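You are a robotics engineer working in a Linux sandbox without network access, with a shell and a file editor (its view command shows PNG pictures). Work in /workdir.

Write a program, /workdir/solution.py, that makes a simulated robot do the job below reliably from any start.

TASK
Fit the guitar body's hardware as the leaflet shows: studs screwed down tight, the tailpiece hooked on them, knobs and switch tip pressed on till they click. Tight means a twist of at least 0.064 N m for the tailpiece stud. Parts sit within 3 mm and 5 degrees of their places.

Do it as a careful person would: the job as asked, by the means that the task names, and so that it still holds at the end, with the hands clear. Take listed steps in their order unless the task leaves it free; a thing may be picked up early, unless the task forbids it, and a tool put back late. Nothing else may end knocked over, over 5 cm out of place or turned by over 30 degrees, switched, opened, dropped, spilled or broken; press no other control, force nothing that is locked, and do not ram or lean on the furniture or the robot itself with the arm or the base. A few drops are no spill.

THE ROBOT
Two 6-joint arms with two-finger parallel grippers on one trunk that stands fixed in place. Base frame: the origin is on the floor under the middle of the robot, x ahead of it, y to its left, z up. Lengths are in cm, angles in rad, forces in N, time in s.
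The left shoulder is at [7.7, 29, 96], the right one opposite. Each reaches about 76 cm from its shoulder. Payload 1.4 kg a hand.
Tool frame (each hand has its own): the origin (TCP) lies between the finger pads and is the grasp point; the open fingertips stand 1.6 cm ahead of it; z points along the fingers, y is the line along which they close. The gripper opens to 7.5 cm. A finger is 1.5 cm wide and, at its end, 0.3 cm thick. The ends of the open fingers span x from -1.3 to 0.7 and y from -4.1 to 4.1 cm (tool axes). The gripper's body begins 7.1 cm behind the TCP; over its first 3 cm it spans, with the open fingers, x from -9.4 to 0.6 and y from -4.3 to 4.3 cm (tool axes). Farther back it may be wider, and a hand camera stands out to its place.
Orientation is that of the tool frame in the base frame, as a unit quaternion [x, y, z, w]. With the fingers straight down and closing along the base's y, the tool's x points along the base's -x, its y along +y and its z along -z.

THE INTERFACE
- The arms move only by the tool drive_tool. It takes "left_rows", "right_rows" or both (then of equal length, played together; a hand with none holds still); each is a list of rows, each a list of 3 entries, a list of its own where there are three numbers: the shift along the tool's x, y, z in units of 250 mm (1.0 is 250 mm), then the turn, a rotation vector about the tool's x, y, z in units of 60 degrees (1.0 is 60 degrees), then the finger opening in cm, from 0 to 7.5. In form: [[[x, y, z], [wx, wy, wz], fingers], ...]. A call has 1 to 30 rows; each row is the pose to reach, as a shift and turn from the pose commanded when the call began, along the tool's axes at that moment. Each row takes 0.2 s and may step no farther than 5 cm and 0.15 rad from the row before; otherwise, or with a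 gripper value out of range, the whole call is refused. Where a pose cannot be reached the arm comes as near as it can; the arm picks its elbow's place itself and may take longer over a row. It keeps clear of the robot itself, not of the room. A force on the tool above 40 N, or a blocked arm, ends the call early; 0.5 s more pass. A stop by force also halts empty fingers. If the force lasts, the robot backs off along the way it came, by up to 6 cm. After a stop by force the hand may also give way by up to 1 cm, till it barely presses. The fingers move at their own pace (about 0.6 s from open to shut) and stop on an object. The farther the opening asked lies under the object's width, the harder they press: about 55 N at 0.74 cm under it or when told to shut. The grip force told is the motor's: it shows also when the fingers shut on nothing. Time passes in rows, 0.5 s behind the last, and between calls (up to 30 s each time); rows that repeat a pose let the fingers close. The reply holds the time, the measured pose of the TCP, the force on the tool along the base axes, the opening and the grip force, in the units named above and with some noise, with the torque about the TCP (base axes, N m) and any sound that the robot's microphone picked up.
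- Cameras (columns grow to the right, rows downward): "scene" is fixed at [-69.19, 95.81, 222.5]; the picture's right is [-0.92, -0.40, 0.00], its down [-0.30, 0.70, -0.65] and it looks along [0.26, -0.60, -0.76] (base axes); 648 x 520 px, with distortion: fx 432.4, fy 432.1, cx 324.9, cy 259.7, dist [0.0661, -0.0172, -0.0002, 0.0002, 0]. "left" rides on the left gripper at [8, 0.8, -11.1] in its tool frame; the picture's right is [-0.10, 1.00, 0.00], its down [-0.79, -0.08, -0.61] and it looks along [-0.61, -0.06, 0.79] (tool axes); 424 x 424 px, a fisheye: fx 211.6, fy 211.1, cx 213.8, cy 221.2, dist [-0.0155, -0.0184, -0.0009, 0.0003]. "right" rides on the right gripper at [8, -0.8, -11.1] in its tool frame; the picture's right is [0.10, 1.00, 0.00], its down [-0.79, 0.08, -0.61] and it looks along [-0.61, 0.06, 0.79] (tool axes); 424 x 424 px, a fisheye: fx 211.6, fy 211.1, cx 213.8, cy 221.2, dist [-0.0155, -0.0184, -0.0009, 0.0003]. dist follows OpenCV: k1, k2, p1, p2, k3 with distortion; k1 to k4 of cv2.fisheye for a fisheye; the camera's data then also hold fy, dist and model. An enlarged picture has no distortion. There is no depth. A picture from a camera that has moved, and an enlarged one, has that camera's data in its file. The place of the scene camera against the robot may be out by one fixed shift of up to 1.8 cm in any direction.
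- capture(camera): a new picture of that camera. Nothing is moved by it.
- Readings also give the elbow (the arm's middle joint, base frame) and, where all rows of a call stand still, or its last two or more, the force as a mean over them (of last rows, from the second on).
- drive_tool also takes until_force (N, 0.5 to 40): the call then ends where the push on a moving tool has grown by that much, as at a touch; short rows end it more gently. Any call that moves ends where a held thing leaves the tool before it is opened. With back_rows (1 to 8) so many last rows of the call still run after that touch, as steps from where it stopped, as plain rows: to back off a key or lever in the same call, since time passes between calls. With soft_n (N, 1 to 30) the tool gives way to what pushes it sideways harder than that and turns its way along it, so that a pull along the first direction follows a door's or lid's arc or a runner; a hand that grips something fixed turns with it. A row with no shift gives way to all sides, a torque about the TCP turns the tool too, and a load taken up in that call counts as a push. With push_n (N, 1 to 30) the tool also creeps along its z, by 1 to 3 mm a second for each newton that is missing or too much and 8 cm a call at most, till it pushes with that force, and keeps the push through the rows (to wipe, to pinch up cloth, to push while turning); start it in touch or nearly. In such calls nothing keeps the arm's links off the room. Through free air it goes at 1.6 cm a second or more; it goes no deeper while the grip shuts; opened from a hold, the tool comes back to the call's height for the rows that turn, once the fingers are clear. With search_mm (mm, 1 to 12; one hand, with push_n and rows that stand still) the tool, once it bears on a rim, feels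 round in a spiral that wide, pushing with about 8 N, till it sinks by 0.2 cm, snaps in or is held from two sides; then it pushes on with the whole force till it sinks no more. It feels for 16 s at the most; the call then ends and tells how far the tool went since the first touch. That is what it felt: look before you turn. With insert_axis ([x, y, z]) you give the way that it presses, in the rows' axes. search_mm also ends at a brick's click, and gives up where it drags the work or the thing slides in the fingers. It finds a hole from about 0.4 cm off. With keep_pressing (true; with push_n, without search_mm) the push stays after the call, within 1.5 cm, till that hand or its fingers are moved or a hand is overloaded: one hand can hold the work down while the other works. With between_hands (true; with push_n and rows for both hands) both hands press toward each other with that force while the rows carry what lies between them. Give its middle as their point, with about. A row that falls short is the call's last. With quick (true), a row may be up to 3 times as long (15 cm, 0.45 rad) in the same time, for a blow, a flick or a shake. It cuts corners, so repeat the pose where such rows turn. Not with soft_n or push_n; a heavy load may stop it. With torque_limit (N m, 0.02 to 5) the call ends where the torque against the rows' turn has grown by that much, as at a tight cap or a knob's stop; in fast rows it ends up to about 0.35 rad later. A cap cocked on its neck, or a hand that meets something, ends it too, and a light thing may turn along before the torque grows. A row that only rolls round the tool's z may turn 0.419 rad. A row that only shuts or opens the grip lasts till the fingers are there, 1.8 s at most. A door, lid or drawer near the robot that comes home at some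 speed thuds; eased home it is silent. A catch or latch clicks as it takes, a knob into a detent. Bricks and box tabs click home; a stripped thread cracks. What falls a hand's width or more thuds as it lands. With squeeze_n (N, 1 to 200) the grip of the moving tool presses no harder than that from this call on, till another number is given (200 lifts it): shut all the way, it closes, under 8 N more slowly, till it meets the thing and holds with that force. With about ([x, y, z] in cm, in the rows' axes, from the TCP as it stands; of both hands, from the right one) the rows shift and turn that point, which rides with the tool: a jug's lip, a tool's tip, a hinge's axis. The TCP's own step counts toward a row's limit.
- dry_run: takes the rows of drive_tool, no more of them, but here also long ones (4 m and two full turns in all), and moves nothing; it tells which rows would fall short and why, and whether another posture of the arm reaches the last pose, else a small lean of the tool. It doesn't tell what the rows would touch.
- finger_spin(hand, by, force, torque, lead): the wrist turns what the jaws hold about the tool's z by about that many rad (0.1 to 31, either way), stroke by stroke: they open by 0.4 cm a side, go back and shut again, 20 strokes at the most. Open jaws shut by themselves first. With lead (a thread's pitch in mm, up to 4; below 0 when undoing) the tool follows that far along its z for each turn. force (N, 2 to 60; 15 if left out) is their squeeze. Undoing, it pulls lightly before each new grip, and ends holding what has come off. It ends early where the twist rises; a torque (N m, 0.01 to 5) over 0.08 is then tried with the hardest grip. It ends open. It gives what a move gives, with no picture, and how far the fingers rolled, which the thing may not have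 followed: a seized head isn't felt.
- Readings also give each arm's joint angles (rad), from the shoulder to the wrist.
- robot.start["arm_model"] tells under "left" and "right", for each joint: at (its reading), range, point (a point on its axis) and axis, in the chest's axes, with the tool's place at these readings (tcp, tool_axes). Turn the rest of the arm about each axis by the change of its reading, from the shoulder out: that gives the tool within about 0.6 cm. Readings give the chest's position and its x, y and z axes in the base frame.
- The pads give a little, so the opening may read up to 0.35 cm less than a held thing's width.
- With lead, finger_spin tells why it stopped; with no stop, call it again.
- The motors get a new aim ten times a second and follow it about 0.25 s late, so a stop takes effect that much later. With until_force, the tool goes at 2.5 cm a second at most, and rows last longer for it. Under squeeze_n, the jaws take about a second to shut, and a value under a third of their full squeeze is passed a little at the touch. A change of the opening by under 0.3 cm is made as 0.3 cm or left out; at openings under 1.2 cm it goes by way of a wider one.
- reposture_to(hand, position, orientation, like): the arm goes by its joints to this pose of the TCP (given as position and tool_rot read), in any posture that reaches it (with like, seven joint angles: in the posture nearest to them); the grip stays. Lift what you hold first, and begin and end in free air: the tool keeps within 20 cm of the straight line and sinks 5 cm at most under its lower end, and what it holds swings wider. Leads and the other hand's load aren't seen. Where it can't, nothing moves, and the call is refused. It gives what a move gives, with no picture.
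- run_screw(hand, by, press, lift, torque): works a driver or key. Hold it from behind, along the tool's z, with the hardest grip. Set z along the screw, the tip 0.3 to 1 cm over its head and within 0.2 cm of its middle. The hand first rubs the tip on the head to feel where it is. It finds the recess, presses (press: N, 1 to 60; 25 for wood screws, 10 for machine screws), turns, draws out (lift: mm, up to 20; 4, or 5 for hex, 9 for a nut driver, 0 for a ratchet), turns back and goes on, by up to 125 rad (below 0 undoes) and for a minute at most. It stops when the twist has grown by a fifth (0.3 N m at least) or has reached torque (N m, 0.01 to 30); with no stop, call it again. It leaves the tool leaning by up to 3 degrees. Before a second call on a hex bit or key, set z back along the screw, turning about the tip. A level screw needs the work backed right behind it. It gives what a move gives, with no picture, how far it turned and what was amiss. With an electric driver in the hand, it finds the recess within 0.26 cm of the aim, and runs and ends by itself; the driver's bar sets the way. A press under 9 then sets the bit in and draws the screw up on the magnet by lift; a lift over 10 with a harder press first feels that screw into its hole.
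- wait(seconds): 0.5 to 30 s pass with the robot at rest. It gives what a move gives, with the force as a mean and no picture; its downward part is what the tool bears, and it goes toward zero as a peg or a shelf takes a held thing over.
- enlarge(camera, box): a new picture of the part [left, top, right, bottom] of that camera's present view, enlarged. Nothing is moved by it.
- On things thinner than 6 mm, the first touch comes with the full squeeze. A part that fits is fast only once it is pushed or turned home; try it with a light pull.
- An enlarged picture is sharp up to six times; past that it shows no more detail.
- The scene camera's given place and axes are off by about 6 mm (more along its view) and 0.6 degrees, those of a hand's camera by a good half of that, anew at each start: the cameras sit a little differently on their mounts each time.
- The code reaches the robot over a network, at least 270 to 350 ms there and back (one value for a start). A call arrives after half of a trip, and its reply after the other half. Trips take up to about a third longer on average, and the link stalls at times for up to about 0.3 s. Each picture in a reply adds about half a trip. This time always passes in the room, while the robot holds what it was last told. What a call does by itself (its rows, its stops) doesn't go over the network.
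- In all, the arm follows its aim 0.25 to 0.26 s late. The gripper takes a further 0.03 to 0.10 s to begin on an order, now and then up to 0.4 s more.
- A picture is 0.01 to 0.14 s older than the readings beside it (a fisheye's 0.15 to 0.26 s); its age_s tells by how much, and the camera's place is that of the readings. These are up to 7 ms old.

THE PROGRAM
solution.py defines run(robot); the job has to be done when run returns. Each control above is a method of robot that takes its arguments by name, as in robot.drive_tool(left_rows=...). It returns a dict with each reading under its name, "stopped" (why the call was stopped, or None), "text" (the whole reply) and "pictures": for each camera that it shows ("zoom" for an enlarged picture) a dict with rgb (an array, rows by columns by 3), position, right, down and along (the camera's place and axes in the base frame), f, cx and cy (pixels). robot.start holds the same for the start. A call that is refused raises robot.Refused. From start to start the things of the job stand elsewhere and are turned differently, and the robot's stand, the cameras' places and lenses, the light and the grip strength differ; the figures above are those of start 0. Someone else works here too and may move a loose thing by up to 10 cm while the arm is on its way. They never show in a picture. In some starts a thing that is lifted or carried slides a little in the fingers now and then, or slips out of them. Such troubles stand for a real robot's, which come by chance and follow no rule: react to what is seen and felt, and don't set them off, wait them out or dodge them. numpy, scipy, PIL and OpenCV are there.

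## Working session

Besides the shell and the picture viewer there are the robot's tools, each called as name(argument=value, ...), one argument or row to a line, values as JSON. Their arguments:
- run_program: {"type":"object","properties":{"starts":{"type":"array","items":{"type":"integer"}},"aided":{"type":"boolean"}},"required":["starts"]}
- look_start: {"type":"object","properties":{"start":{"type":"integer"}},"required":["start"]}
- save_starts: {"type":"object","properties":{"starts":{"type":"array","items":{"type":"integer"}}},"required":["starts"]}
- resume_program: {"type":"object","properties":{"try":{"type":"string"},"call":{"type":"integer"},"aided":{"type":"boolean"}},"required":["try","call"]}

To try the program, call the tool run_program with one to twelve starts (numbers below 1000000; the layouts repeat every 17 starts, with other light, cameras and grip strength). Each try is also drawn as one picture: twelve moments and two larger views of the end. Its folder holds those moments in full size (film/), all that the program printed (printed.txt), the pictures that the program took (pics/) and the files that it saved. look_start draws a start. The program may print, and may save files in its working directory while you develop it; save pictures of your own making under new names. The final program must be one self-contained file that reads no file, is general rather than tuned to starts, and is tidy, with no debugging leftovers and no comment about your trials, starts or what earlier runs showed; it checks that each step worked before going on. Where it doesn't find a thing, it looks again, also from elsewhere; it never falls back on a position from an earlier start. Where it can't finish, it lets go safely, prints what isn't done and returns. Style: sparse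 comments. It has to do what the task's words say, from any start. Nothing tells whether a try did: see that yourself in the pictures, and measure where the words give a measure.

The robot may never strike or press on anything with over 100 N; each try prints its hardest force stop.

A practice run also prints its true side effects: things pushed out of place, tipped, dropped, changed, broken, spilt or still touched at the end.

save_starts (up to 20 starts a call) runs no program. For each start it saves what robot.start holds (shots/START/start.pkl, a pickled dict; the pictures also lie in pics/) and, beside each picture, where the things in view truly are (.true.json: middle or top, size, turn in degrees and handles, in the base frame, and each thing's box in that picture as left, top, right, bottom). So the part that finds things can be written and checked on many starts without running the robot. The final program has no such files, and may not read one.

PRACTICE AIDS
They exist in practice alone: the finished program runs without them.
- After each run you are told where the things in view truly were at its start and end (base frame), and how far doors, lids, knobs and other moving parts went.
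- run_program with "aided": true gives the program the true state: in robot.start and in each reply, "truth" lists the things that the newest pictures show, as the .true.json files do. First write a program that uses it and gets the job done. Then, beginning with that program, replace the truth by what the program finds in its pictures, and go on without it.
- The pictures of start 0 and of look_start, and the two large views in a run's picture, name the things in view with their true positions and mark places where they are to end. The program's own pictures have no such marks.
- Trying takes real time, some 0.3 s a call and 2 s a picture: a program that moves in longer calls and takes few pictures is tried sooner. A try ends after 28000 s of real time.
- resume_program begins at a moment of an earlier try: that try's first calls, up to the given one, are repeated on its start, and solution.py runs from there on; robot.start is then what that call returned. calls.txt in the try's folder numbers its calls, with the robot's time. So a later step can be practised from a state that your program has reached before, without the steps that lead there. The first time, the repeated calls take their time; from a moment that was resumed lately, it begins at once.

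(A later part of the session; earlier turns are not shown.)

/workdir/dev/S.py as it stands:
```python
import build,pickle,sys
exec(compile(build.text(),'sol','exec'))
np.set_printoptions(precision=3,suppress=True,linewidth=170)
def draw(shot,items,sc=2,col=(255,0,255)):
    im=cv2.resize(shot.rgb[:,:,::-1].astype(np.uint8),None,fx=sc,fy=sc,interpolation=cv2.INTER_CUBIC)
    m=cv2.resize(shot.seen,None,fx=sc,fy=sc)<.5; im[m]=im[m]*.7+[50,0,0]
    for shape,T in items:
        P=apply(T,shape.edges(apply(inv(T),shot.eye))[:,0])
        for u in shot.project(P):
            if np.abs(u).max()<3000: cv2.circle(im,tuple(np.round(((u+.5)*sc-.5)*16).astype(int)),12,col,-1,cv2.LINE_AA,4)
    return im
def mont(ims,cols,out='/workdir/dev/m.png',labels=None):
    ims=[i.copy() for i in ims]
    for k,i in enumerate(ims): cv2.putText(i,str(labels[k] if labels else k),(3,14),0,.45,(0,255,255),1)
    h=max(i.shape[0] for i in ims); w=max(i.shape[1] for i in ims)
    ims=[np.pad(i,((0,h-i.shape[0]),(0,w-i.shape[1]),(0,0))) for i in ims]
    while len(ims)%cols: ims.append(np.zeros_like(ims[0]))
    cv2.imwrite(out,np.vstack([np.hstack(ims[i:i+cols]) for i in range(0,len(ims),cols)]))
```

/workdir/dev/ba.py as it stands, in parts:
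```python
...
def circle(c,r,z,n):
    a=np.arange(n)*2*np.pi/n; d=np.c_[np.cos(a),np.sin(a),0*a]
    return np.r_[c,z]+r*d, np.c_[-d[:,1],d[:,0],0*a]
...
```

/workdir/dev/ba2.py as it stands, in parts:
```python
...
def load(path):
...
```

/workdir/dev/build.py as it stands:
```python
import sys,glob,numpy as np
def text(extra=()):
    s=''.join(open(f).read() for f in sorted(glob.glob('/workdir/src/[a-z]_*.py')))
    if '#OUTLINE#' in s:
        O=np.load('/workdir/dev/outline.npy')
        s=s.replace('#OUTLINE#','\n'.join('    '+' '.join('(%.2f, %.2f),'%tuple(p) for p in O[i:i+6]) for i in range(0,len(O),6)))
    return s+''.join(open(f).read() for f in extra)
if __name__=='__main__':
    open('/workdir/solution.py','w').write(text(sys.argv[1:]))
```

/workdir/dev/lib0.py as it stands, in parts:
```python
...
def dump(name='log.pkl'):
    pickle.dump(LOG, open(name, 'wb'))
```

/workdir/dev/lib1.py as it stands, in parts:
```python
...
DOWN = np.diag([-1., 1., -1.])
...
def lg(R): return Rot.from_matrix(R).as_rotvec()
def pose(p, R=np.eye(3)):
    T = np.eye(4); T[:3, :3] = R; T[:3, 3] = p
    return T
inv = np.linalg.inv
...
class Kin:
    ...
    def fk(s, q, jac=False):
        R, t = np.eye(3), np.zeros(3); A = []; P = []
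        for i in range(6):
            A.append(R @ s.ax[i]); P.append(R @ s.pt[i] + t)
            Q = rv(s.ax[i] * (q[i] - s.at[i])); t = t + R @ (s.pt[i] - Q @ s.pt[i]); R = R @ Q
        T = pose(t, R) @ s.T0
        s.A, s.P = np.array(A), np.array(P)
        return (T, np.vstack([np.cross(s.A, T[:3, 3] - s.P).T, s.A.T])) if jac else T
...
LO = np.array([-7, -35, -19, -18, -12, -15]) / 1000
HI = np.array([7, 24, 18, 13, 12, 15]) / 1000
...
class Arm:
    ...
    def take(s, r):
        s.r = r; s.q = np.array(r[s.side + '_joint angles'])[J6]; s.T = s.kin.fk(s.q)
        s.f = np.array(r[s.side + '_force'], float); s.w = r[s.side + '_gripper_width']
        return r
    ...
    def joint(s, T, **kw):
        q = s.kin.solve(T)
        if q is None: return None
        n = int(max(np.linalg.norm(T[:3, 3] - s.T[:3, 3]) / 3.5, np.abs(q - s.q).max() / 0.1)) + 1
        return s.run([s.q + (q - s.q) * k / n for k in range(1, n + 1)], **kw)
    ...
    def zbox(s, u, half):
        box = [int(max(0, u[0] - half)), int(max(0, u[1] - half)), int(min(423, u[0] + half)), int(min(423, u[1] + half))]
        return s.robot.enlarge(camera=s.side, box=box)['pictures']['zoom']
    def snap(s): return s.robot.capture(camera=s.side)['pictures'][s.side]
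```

View /workdir/dev/m.png

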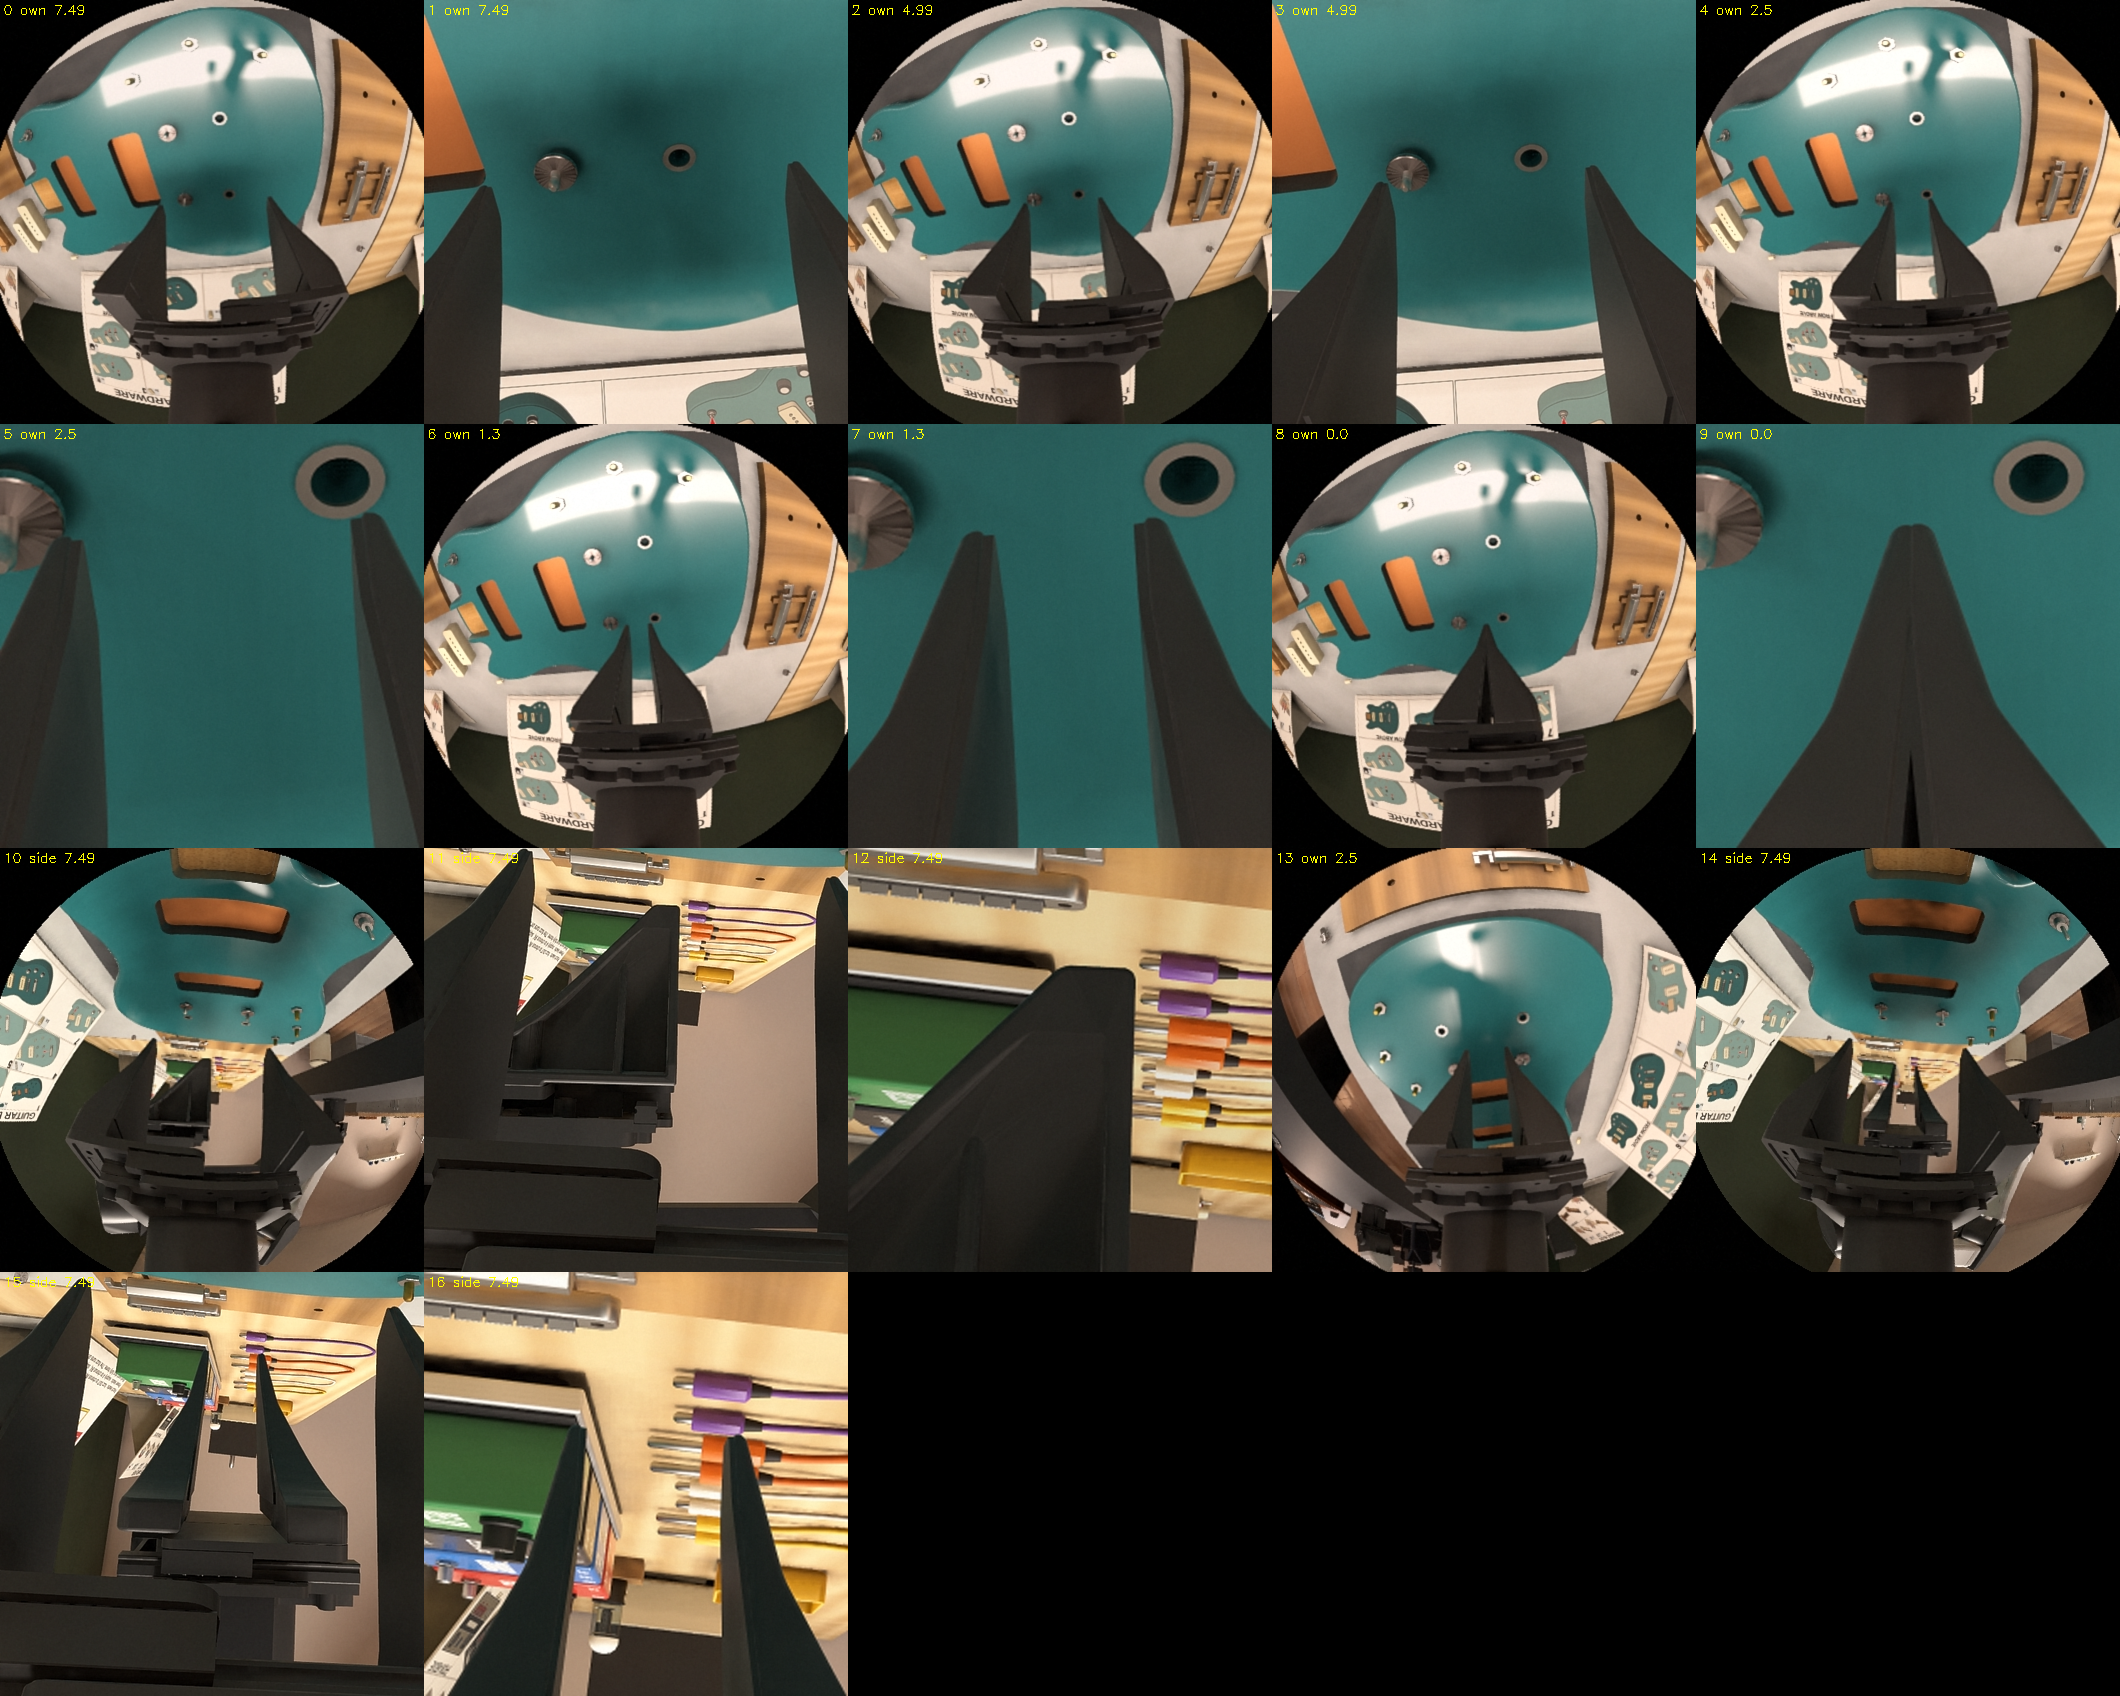

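```bash
cd /workdir && cat > dev/e6.py <<'E'
def raw(A,dq,n=1,hold=0):
    T0=A.kin.fk(A.qc); rows=[]
    for k in list(range(1,n+1))+[n]*hold:
        D=inv(T0)@A.kin.fk(A.qc+dq*k/n); rows.append([list(D[:3,3]/25),list(lg(D[:3,:3])/np.radians(60)),A.grip])
    A.qc=A.qc+dq
    return A.take(A.robot.drive_tool(**{A.side+'_rows':rows}))
def run(robot):
    L, R = Arm(robot, 'left'), Arm(robot, 'right')
    B=np.array([t['centre'] for t in robot.start['truth'] if t['name']=='guitar body'][0]); B[2]=78.4
    V=[];F=[]
    R.joint(pose([30,-35,98],DOWN))
    for A,other in ((L,[30,40,98]),(R,None)):
        A.grip=7.5; A.joint(pose(B+[2,11,8],DOWN),hold=3)
        for w in (7.5,4,1.3):
            A.grip=w; A.run([A.q],hold=6)
            for u,h in ({7.5:[((160,218),30),((272,212),30)],4:[((214,225),45)],1.3:[((214,215),25)]}[w]):
                F.append(dict(side=A.side,w=A.w,pic=A.zbox(u,h),T=A.T,mount=A.mount))
            F.append(dict(side=A.side,w=A.w,pic=A.snap(),T=A.T,mount=A.mount))
        if other:
            for step,n in ((1.5,45),(-1.5,60),(4,25),(-4,25)):
                for k in range(n):
                    r=raw(A,np.ones(6)*step/1000*[1,-1,1,1,1,1]); V.append((A.qc.copy(),A.q.copy(),r['left_position'],r['left_tool_rot'],r['left_force'],r['t']))
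            A.play=np.clip(A.qc-A.q,LO,HI)
            A.joint(pose(other,DOWN))
    pickle.dump((V,F,robot.start['arm_model']),open('V.pkl','wb'))
E
cat dev/lib1.py dev/e6.py > solution.py; cat dev/kin.py | head -30
```

```text
import numpy as np
from scipy.spatial.transform import Rotation as Rot
def rv(v): return Rot.from_rotvec(np.asarray(v, float)).as_matrix()
def lg(R): return Rot.from_matrix(R).as_rotvec()
J6=[0,1,3,4,5,6]
class Kin:
    def __init__(s,m):
        s.at=np.array(m['at'])[J6]; s.pt=np.array(m['point'])[J6]+[0,0,96]; s.ax=np.array(m['axis'])[J6]
        s.ax/=np.linalg.norm(s.ax,axis=1)[:,None]
        s.tcp=np.array(m['tcp'])+[0,0,96]; s.R0=Rot.from_matrix(np.array(m['tool_axes']).T).as_matrix(); s.rng=np.array(m['range'])[J6]
    def fk(s,q):
        R,t=np.eye(3),np.zeros(3); A=[];P=[]
        for i in range(6):
            A.append(R@s.ax[i]);P.append(R@s.pt[i]+t)
            Q=rv(s.ax[i]*(q[i]-s.at[i])); t=t+R@(s.pt[i]-Q@s.pt[i]); R=R@Q
        p=R@s.tcp+t; A=np.array(A)
        s.A,s.P=A,np.array(P)
        return p,R@s.R0,np.vstack([np.cross(A,p-np.array(P)).T,A.T])
    def ik(s,p,R,q):
        q=np.array(q,float)
        for i in range(30):
            a,B,J=s.fk(q); e=np.r_[p-a,lg(R@B.T)]
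            d=np.linalg.solve(J,e); q+=d/max(1,np.abs(d).max()/0.3)
            if np.abs(d).max()<1e-7: break
        return q
```

run_program(
  starts=[1,2,3,4],
  aided=true,
)

```text
start 1: the program ran to its end; ended at 187 s after 178 calls; force stops 0; side effects: none; picture: runs/010_start1/film.png
truly, at the start (base frame, cm): soapbar pickup middle [63.1, -24.6, 75.1], turned 21.0 degrees; soapbar pickup middle [50.7, -27.2, 75.1], turned 137.0 degrees; tailpiece middle [41.5, 24.1, 77.0], turned -90.0 degrees; bridge middle [41.5, 29.5, 76.9], turned -90.0 degrees; tailpiece stud middle [26.8, 34.4, 74.6], turned -17.0 degrees; tailpiece stud middle [54.8, 18.3, 74.6], turned 78.0 degrees; control knob middle [20.1, -29.7, 75.8], turned -39.0 degrees; control knob middle [30.0, -36.2, 75.4], turned 64.0 degrees; control knob middle [41.1, -28.6, 74.8], turned -173.0 degrees; switch tip middle [40.4, -22.8, 74.4], turned 96.0 degrees; knob board middle [23.4, -29.4, 74.8], turned -89.0 degrees; guitar body middle [34.5, -2.0, 77.3], turned -90.0 degrees; parts board middle [35.0, 27.0, 75.1], turned -90.0 degrees; leaflet middle [69.3, 4.1, 87.3], turned -94.0 degrees
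truly, at the end (base frame, cm): soapbar pickup middle [63.1, -24.6, 75.1], turned 21.0 degrees; soapbar pickup middle [50.7, -27.2, 75.1], turned 137.0 degrees; tailpiece middle [41.5, 24.1, 77.0], turned -90.0 degrees; bridge middle [41.5, 29.5, 76.9], turned -90.0 degrees; tailpiece stud middle [26.8, 34.4, 74.6], turned -17.0 degrees; control knob middle [20.1, -29.7, 75.8], turned -39.0 degrees; control knob middle [30.0, -36.2, 75.4], turned 64.0 degrees; control knob middle [41.1, -28.6, 74.8], turned -173.0 degrees; switch tip middle [40.4, -22.8, 74.4], turned 96.0 degrees; knob board middle [23.4, -29.4, 74.8], turned -89.0 degrees; purple power plug middle [33.5, 48.5, 74.6], turned -90.0 degrees; parts board middle [35.0, 27.0, 75.1], turned -90.0 degrees; purple power lead middle [23.7, 52.5, 74.3]; purple power plug middle [33.5, 56.5, 74.6], turned -90.0 degrees; orange patch plug middle [33.6, 63.5, 74.7], turned -90.0 degrees; bass ukulele neck middle [24.0, -69.5, 75.4], turned -90.0 degrees

start 2: the program ran to its end; ended at 188 s after 178 calls; force stops 0; side effects: none; picture: runs/010_start2/film.png
truly, at the start (base frame, cm): soapbar pickup middle [44.7, -28.7, 75.1], turned -94.0 degrees; soapbar pickup middle [48.0, -35.2, 75.1], turned -94.0 degrees; tailpiece middle [46.5, 24.1, 77.0], turned -90.0 degrees; bridge middle [46.5, 29.5, 76.9], turned -90.0 degrees; tailpiece stud middle [22.8, 22.2, 74.6], turned 99.0 degrees; control knob middle [21.6, -37.1, 74.8], turned -108.0 degrees; control knob middle [21.5, -28.2, 74.8], turned 9.0 degrees; control knob middle [37.3, -45.7, 74.8], turned 35.0 degrees; knob board middle [31.5, -31.5, 74.8], turned -90.0 degrees; guitar body middle [39.5, -2.0, 77.3], turned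 -90.0 degrees; parts board middle [40.0, 27.0, 75.1], turned -90.0 degrees
truly, at the end (base frame, cm): soapbar pickup middle [44.7, -28.7, 75.1], turned -94.0 degrees; soapbar pickup middle [48.0, -35.2, 75.1], turned -94.0 degrees; tailpiece middle [46.5, 24.1, 77.0], turned -90.0 degrees; bridge middle [46.5, 29.5, 76.9], turned -90.0 degrees; tailpiece stud middle [63.1, 33.4, 74.6], turned 63.0 degrees; control knob middle [21.6, -37.1, 74.8], turned -108.0 degrees; control knob middle [21.5, -28.2, 74.8], turned 9.0 degrees; control knob middle [37.3, -45.7, 74.8], turned 35.0 degrees; switch tip middle [56.3, -25.8, 74.4], turned -161.0 degrees; knob board middle [31.5, -31.5, 74.8], turned -90.0 degrees; purple power plug middle [38.5, 48.5, 74.6], turned -90.0 degrees; purple power lead middle [28.7, 52.5, 74.3]; parts board middle [40.0, 27.0, 75.1], turned -90.0 degrees; orange patch plug middle [38.6, 63.5, 74.7], turned -90.0 degrees; bass ukulele neck middle [29.0, -69.5, 75.4], turned -90.0 degrees; guitar body middle [39.5, -2.0, 77.3], turned -90.0 degrees

start 3: the program ran to its end; ended at 194 s after 178 calls; force stops 0; side effects: none; picture: runs/010_start3/film.png
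truly, at the start (base frame, cm): soapbar pickup middle [38.5, -21.5, 75.1], turned -47.0 degrees; soapbar pickup middle [40.2, -29.3, 75.1], turned 94.0 degrees; tailpiece middle [38.4, 28.6, 77.0], turned -87.0 degrees; bridge middle [38.1, 33.9, 76.9], turned -87.0 degrees; tailpiece stud middle [49.9, 28.5, 74.6], turned -12.0 degrees; tailpiece stud middle [52.4, 16.3, 74.6], turned -98.0 degrees; control knob middle [49.6, -36.4, 74.8], turned -123.0 degrees; control knob middle [50.2, -29.5, 74.8], turned 76.0 degrees; control knob middle [51.7, -19.1, 74.8], turned 104.0 degrees; switch tip middle [36.6, -34.2, 74.4], turned -30.0 degrees; guitar body middle [34.5, 3.0, 77.3], turned -90.0 degrees; knob board middle [26.5, -26.5, 74.8], turned -90.0 degrees; parts board middle [31.7, 31.0, 75.1], turned -87.0 degrees; leaflet middle [68.5, -7.3, 87.3], turned -82.0 degrees
truly, at the end (base frame, cm): soapbar pickup middle [38.5, -21.5, 75.1], turned -47.0 degrees; soapbar pickup middle [40.2, -29.3, 75.1], turned 94.0 degrees; tailpiece middle [38.4, 28.6, 77.0], turned -87.0 degrees; bridge middle [38.1, 33.9, 76.9], turned -87.0 degrees; tailpiece stud middle [49.9, 28.5, 74.6], turned -12.0 degrees; control knob middle [49.6, -36.4, 74.8], turned -123.0 degrees; control knob middle [50.2, -29.5, 74.8], turned 76.0 degrees; control knob middle [51.7, -19.1, 74.8], turned 104.0 degrees; switch tip middle [36.6, -34.2, 74.4], turned -30.0 degrees; parts board middle [31.7, 31.0, 75.1], turned -87.0 degrees; knob board middle [26.5, -26.5, 74.8], turned -90.0 degrees; purple power plug middle [33.5, 53.5, 74.6], turned -90.0 degrees; purple power lead middle [23.7, 57.5, 74.3]; purple power plug middle [33.5, 61.5, 74.6], turned -90.0 degrees; bass ukulele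 neck middle [24.0, -64.5, 75.4], turned -90.0 degrees; guitar body middle [34.5, 3.0, 77.3], turned -90.0 degrees

start 4: the program ran to its end; ended at 191 s after 178 calls; force stops 0; side effects: none; picture: runs/010_start4/film.png
truly, at the start (base frame, cm): soapbar pickup middle [49.0, -12.2, 75.1], turned -64.0 degrees; soapbar pickup middle [43.8, -23.6, 75.1], turned -70.0 degrees; tailpiece middle [43.6, 40.7, 77.0], turned -89.0 degrees; bridge middle [43.6, 46.1, 76.9], turned -89.0 degrees; control knob middle [53.3, -26.1, 74.8], turned 36.0 degrees; control knob middle [40.8, -12.9, 74.8], turned 20.0 degrees; control knob middle [28.0, -20.7, 75.8], turned 164.0 degrees; switch tip middle [29.9, -8.9, 74.4], turned -101.0 degrees; guitar body middle [39.5, 13.0, 77.3], turned -90.0 degrees; bass ukulele neck middle [29.0, -54.5, 75.4], turned -90.0 degrees; parts board middle [37.1, 43.5, 75.1], turned -89.0 degrees; knob board middle [29.1, -18.6, 74.8], turned -104.0 degrees; leaflet middle [69.8, 5.6, 87.3], turned -91.0 degrees
truly, at the end (base frame, cm): soapbar pickup middle [49.0, -12.2, 75.1], turned -64.0 degrees; soapbar pickup middle [43.8, -23.6, 75.1], turned -70.0 degrees; tailpiece middle [43.6, 40.7, 77.0], turned -89.0 degrees; bridge middle [43.6, 46.1, 76.9], turned -89.0 degrees; tailpiece stud middle [60.8, 37.3, 74.6], turned -43.0 degrees; tailpiece stud middle [47.7, 34.3, 74.6], turned 124.0 degrees; control knob middle [53.3, -26.1, 74.8], turned 36.0 degrees; control knob middle [40.8, -12.9, 74.8], turned 20.0 degrees; control knob middle [28.0, -20.7, 75.8], turned 164.0 degrees; switch tip middle [29.9, -8.9, 74.4], turned -101.0 degrees; parts board middle [37.1, 43.5, 75.1], turned -89.0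 degrees; knob board middle [29.1, -18.6, 74.8], turned -104.0 degrees; bass ukulele neck middle [29.0, -54.5, 75.4], turned -90.0 degrees; purple power plug middle [38.5, 63.5, 74.6], turned -90.0 degrees; guitar body middle [39.5, 13.0, 77.3], turned -90.0 degrees; purple power lead middle [28.7, 67.5, 74.3]
```

```bash
cd /workdir/dev && cat > plot.py <<'E'
import numpy as np,cv2
def plot(series,w=420,h=300,title='',same=False):
    im=np.full((h,w,3),255,np.uint8); cols=[(200,0,0),(0,140,0),(0,0,220),(160,0,160),(0,150,150),(90,90,90),(0,120,255)]
    X=np.concatenate([s[0] for s in series]);Y=np.concatenate([s[1] for s in series])
    x0,x1,y0,y1=X.min(),X.max()+1e-9,Y.min(),Y.max()+1e-9
    for (x,y,*_),c in zip(series,cols*5):
        P=np.c_[40+(np.array(x)-x0)/(x1-x0)*(w-50),h-20-(np.array(y)-y0)/(y1-y0)*(h-40)].astype(np.int32)
        if not _: cv2.polylines(im,[P],False,c,1,cv2.LINE_AA)
        for p in P: cv2.circle(im,tuple(map(int,p)),1,c,-1)
    for t,p in ((f'{y1:.3g}',(0,24)),(f'{y0:.3g}',(0,h-20)),(f'{x0:.3g}',(40,h-4)),(f'{x1:.3g}',(w-50,h-4)),(title,(100,12))): cv2.putText(im,t,p,0,.42,(0,0,0),1)
    return im
E
cat > t1.py <<'E'
from S import *
from plot import plot
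ims=[]
for st in (1,2,3):
    V,F,m=pickle.load(open(f'../runs/010_start{st}/V.pkl','rb'))
    qc=np.array([v[0] for v in V]);q=np.array([v[1] for v in V])
    for j in range(6): ims.append(plot([((qc[a:b,j]-q[0,j])*1000,(q[a:b,j]-q[0,j])*1000) for a,b in((0,45),(44,105),(104,130),(129,155))],330,300,f'J{j+1}'))
mont(ims,6)
import lib1
K=lib1.Kin(m['left']); e=np.array([K.fk(v[1])[:3,3]-v[2] for v in V]); print(e.mean(0),e.std(0)); print(np.array([v[2] for v in V[:12]]), np.array([v[1] for v in V[:12]]))
E
python3 t1.py
```

```text
[0.    0.005 0.004] [0.029 0.023 0.024]
[[36.51 14.2  86.08]
 [36.5  14.21 86.07]
 [36.29 14.25 85.97]
 [36.27 14.25 85.96]
 [36.1  14.29 85.86]
 [36.08 14.28 85.85]
 [36.05 14.31 85.85]
 [35.93 14.35 85.81]
 [35.91 14.38 85.81]
 [35.9  14.38 85.8 ]
 [35.87 14.4  85.73]
 [35.77 14.44 85.72]] [[0.428 0.51  1.663 0.974 1.574 0.424]
 [0.428 0.51  1.665 0.974 1.574 0.424]
 [0.429 0.51  1.67  0.976 1.574 0.424]
 [0.429 0.51  1.67  0.976 1.574 0.424]
 [0.429 0.51  1.676 0.976 1.574 0.424]
 [0.431 0.51  1.676 0.976 1.578 0.424]
 [0.433 0.51  1.676 0.977 1.58  0.424]
 [0.433 0.51  1.679 0.976 1.58  0.424]
 [0.433 0.51  1.679 0.977 1.583 0.424]
 [0.433 0.51  1.681 0.977 1.583 0.424]
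 [0.435 0.51  1.681 0.977 1.585 0.426]
 [0.435 0.51  1.684 0.977 1.585 0.426]]
```

View /workdir/dev/m.png

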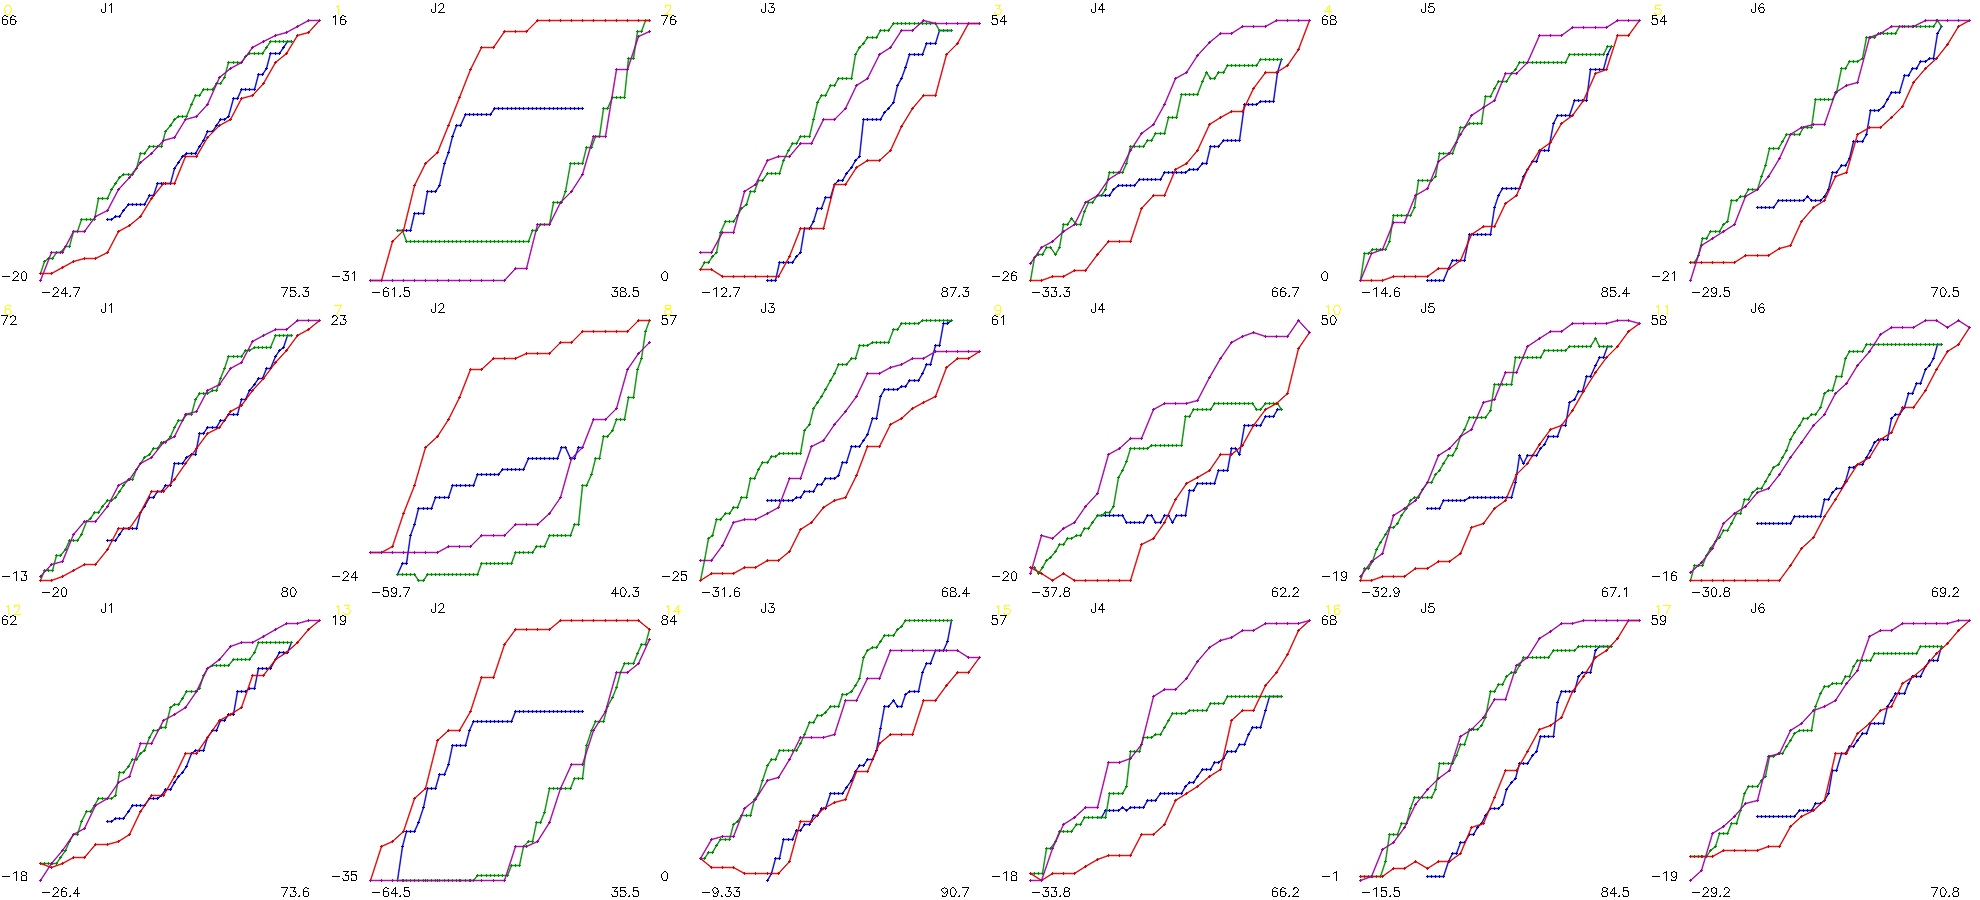

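```bash
cd /workdir/dev && cat > t1.py <<'E'
from S import *
from plot import plot
import lib1
ims=[]
for st in (1,2,3,4):
    V,F,m=pickle.load(open(f'../runs/010_start{st}/V.pkl','rb'))
    K=lib1.Kin(m['left']); A=[];b=[]
    for qc,q,p,r,f,t in V:
        T,J=K.fk(q,True); J=J.copy(); J[:3]/=100
        M=inv(J.T)[:3]; A.append(np.c_[M*(qc-q),np.eye(3)]); b.append(f)
    A=np.vstack(A);b=np.concatenate(b); x=np.linalg.lstsq(A,b,rcond=None)[0]
    print(x,(A@x-b).reshape(-1,3).std(0),b.reshape(-1,3).std(0))
    for k in range(3): ims.append(plot([(np.arange(len(V)),b[k::3]),(np.arange(len(V)),(A@x)[k::3])],500,220))
mont(ims,3)
print(K.A,K.P,T)
E
python3 t1.py
```

```text
[ -7.239 -45.266 -22.579  13.822  11.688 -20.033   0.211  -0.098  -0.083] [1.158 0.858 0.624] [4.709 2.277 0.91 ]
[-11.101 -47.659  -9.334  24.155  11.37  -15.134  -0.237   0.312   0.118] [1.57  0.926 0.856] [5.634 2.561 0.847]
[-27.714 -47.573 -27.043   8.227 -91.272 -15.569   0.051   0.175  -0.009] [1.224 0.739 0.539] [5.054 1.585 0.896]
[ -6.882 -46.137 -14.201  20.208  31.119 -23.162  -0.443   0.081   0.006] [1.517 0.497 0.706] [5.327 0.554 0.636]
[[ 0.     0.    -1.   ]
 [ 0.129  0.992  0.   ]
 [ 0.129  0.992 -0.   ]
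 [ 0.129  0.992 -0.   ]
 [ 0.991 -0.129  0.026]
 [-0.023  0.024  0.999]] [[  6.     30.     91.91 ]
 [  7.981  29.737  96.   ]
 [ 22.662  27.834 117.857]
 [ 46.446  24.749 110.046]
 [ 50.54   24.226 102.743]
 [ 46.711  24.646  99.12 ]] [[-1.     0.004  0.023 42.611]
 [ 0.003  1.    -0.024 24.348]
 [-0.023 -0.024 -0.999 85.919]
 [ 0.     0.     0.     1.   ]]
```

View /workdir/dev/m.png

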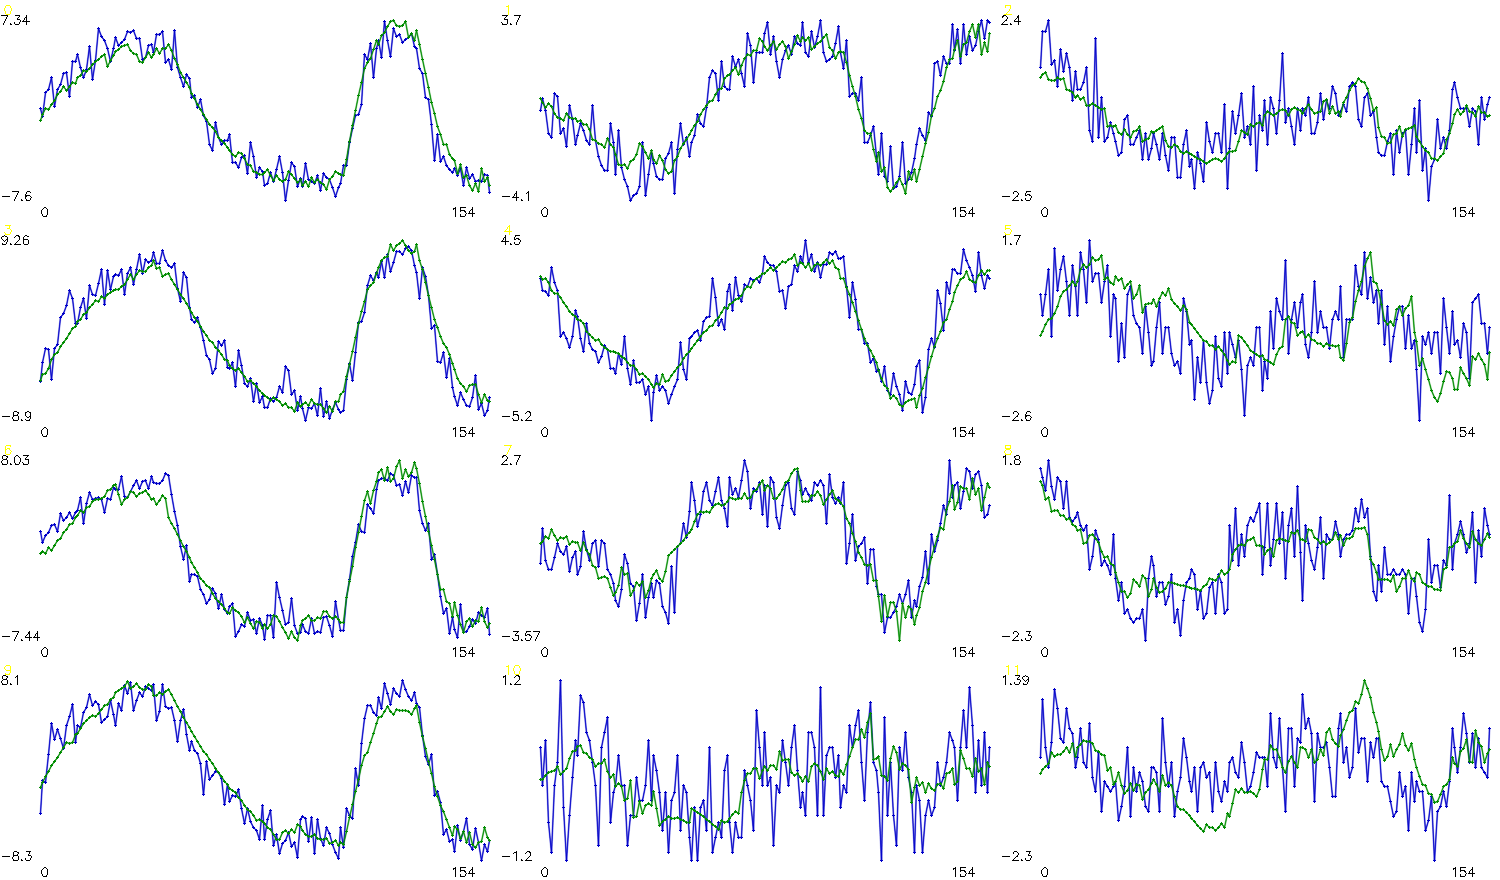

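```bash
cd /workdir/dev && cat > t1.py <<'E'
from S import *
ims=[]
for st in (1,2,3,4):
    V,F,m=pickle.load(open(f'../runs/010_start{st}/V.pkl','rb'))
    for i,f in enumerate(F):
        if i in (0,1,3,5,7,8,10,12) and st in(1,3,4): 
            im=f['pic']['rgb'][:,:,::-1].astype(float); im=(255*(im/255)**.6).astype(np.uint8)
            ims.append(cv2.resize(im,None,fx=.6,fy=.6,interpolation=cv2.INTER_AREA))
    print(F[0]['mount'][:3,3],F[7]['mount'][:3,3],[f['w'] for f in F])
mont(ims,8)
E
python3 t1.py
```

```text
[  8.081   0.745 -11.085] [  8.017  -0.792 -11.042] [7.5, 7.5, 7.5, 4.01, 4.01, 1.29, 1.29, 7.5, 7.5, 7.5, 4.01, 4.01, 1.29, 1.29]
[  8.132   0.781 -11.057] [  7.987  -0.786 -11.026] [7.49, 7.49, 7.49, 4.01, 4.01, 1.3, 1.3, 7.49, 7.49, 7.49, 4.01, 4.01, 1.3, 1.3]
[  7.996   0.801 -11.041] [  8.099  -0.81  -11.009] [7.49, 7.49, 7.49, 4.02, 4.02, 1.29, 1.29, 7.49, 7.49, 7.49, 4.02, 4.02, 1.29, 1.29]
[  7.994   0.77  -11.054] [  8.094  -0.774 -11.031] [7.5, 7.5, 7.5, 4.0, 4.0, 1.3, 1.3, 7.5, 7.5, 7.5, 4.0, 4.0, 1.3, 1.3]
```

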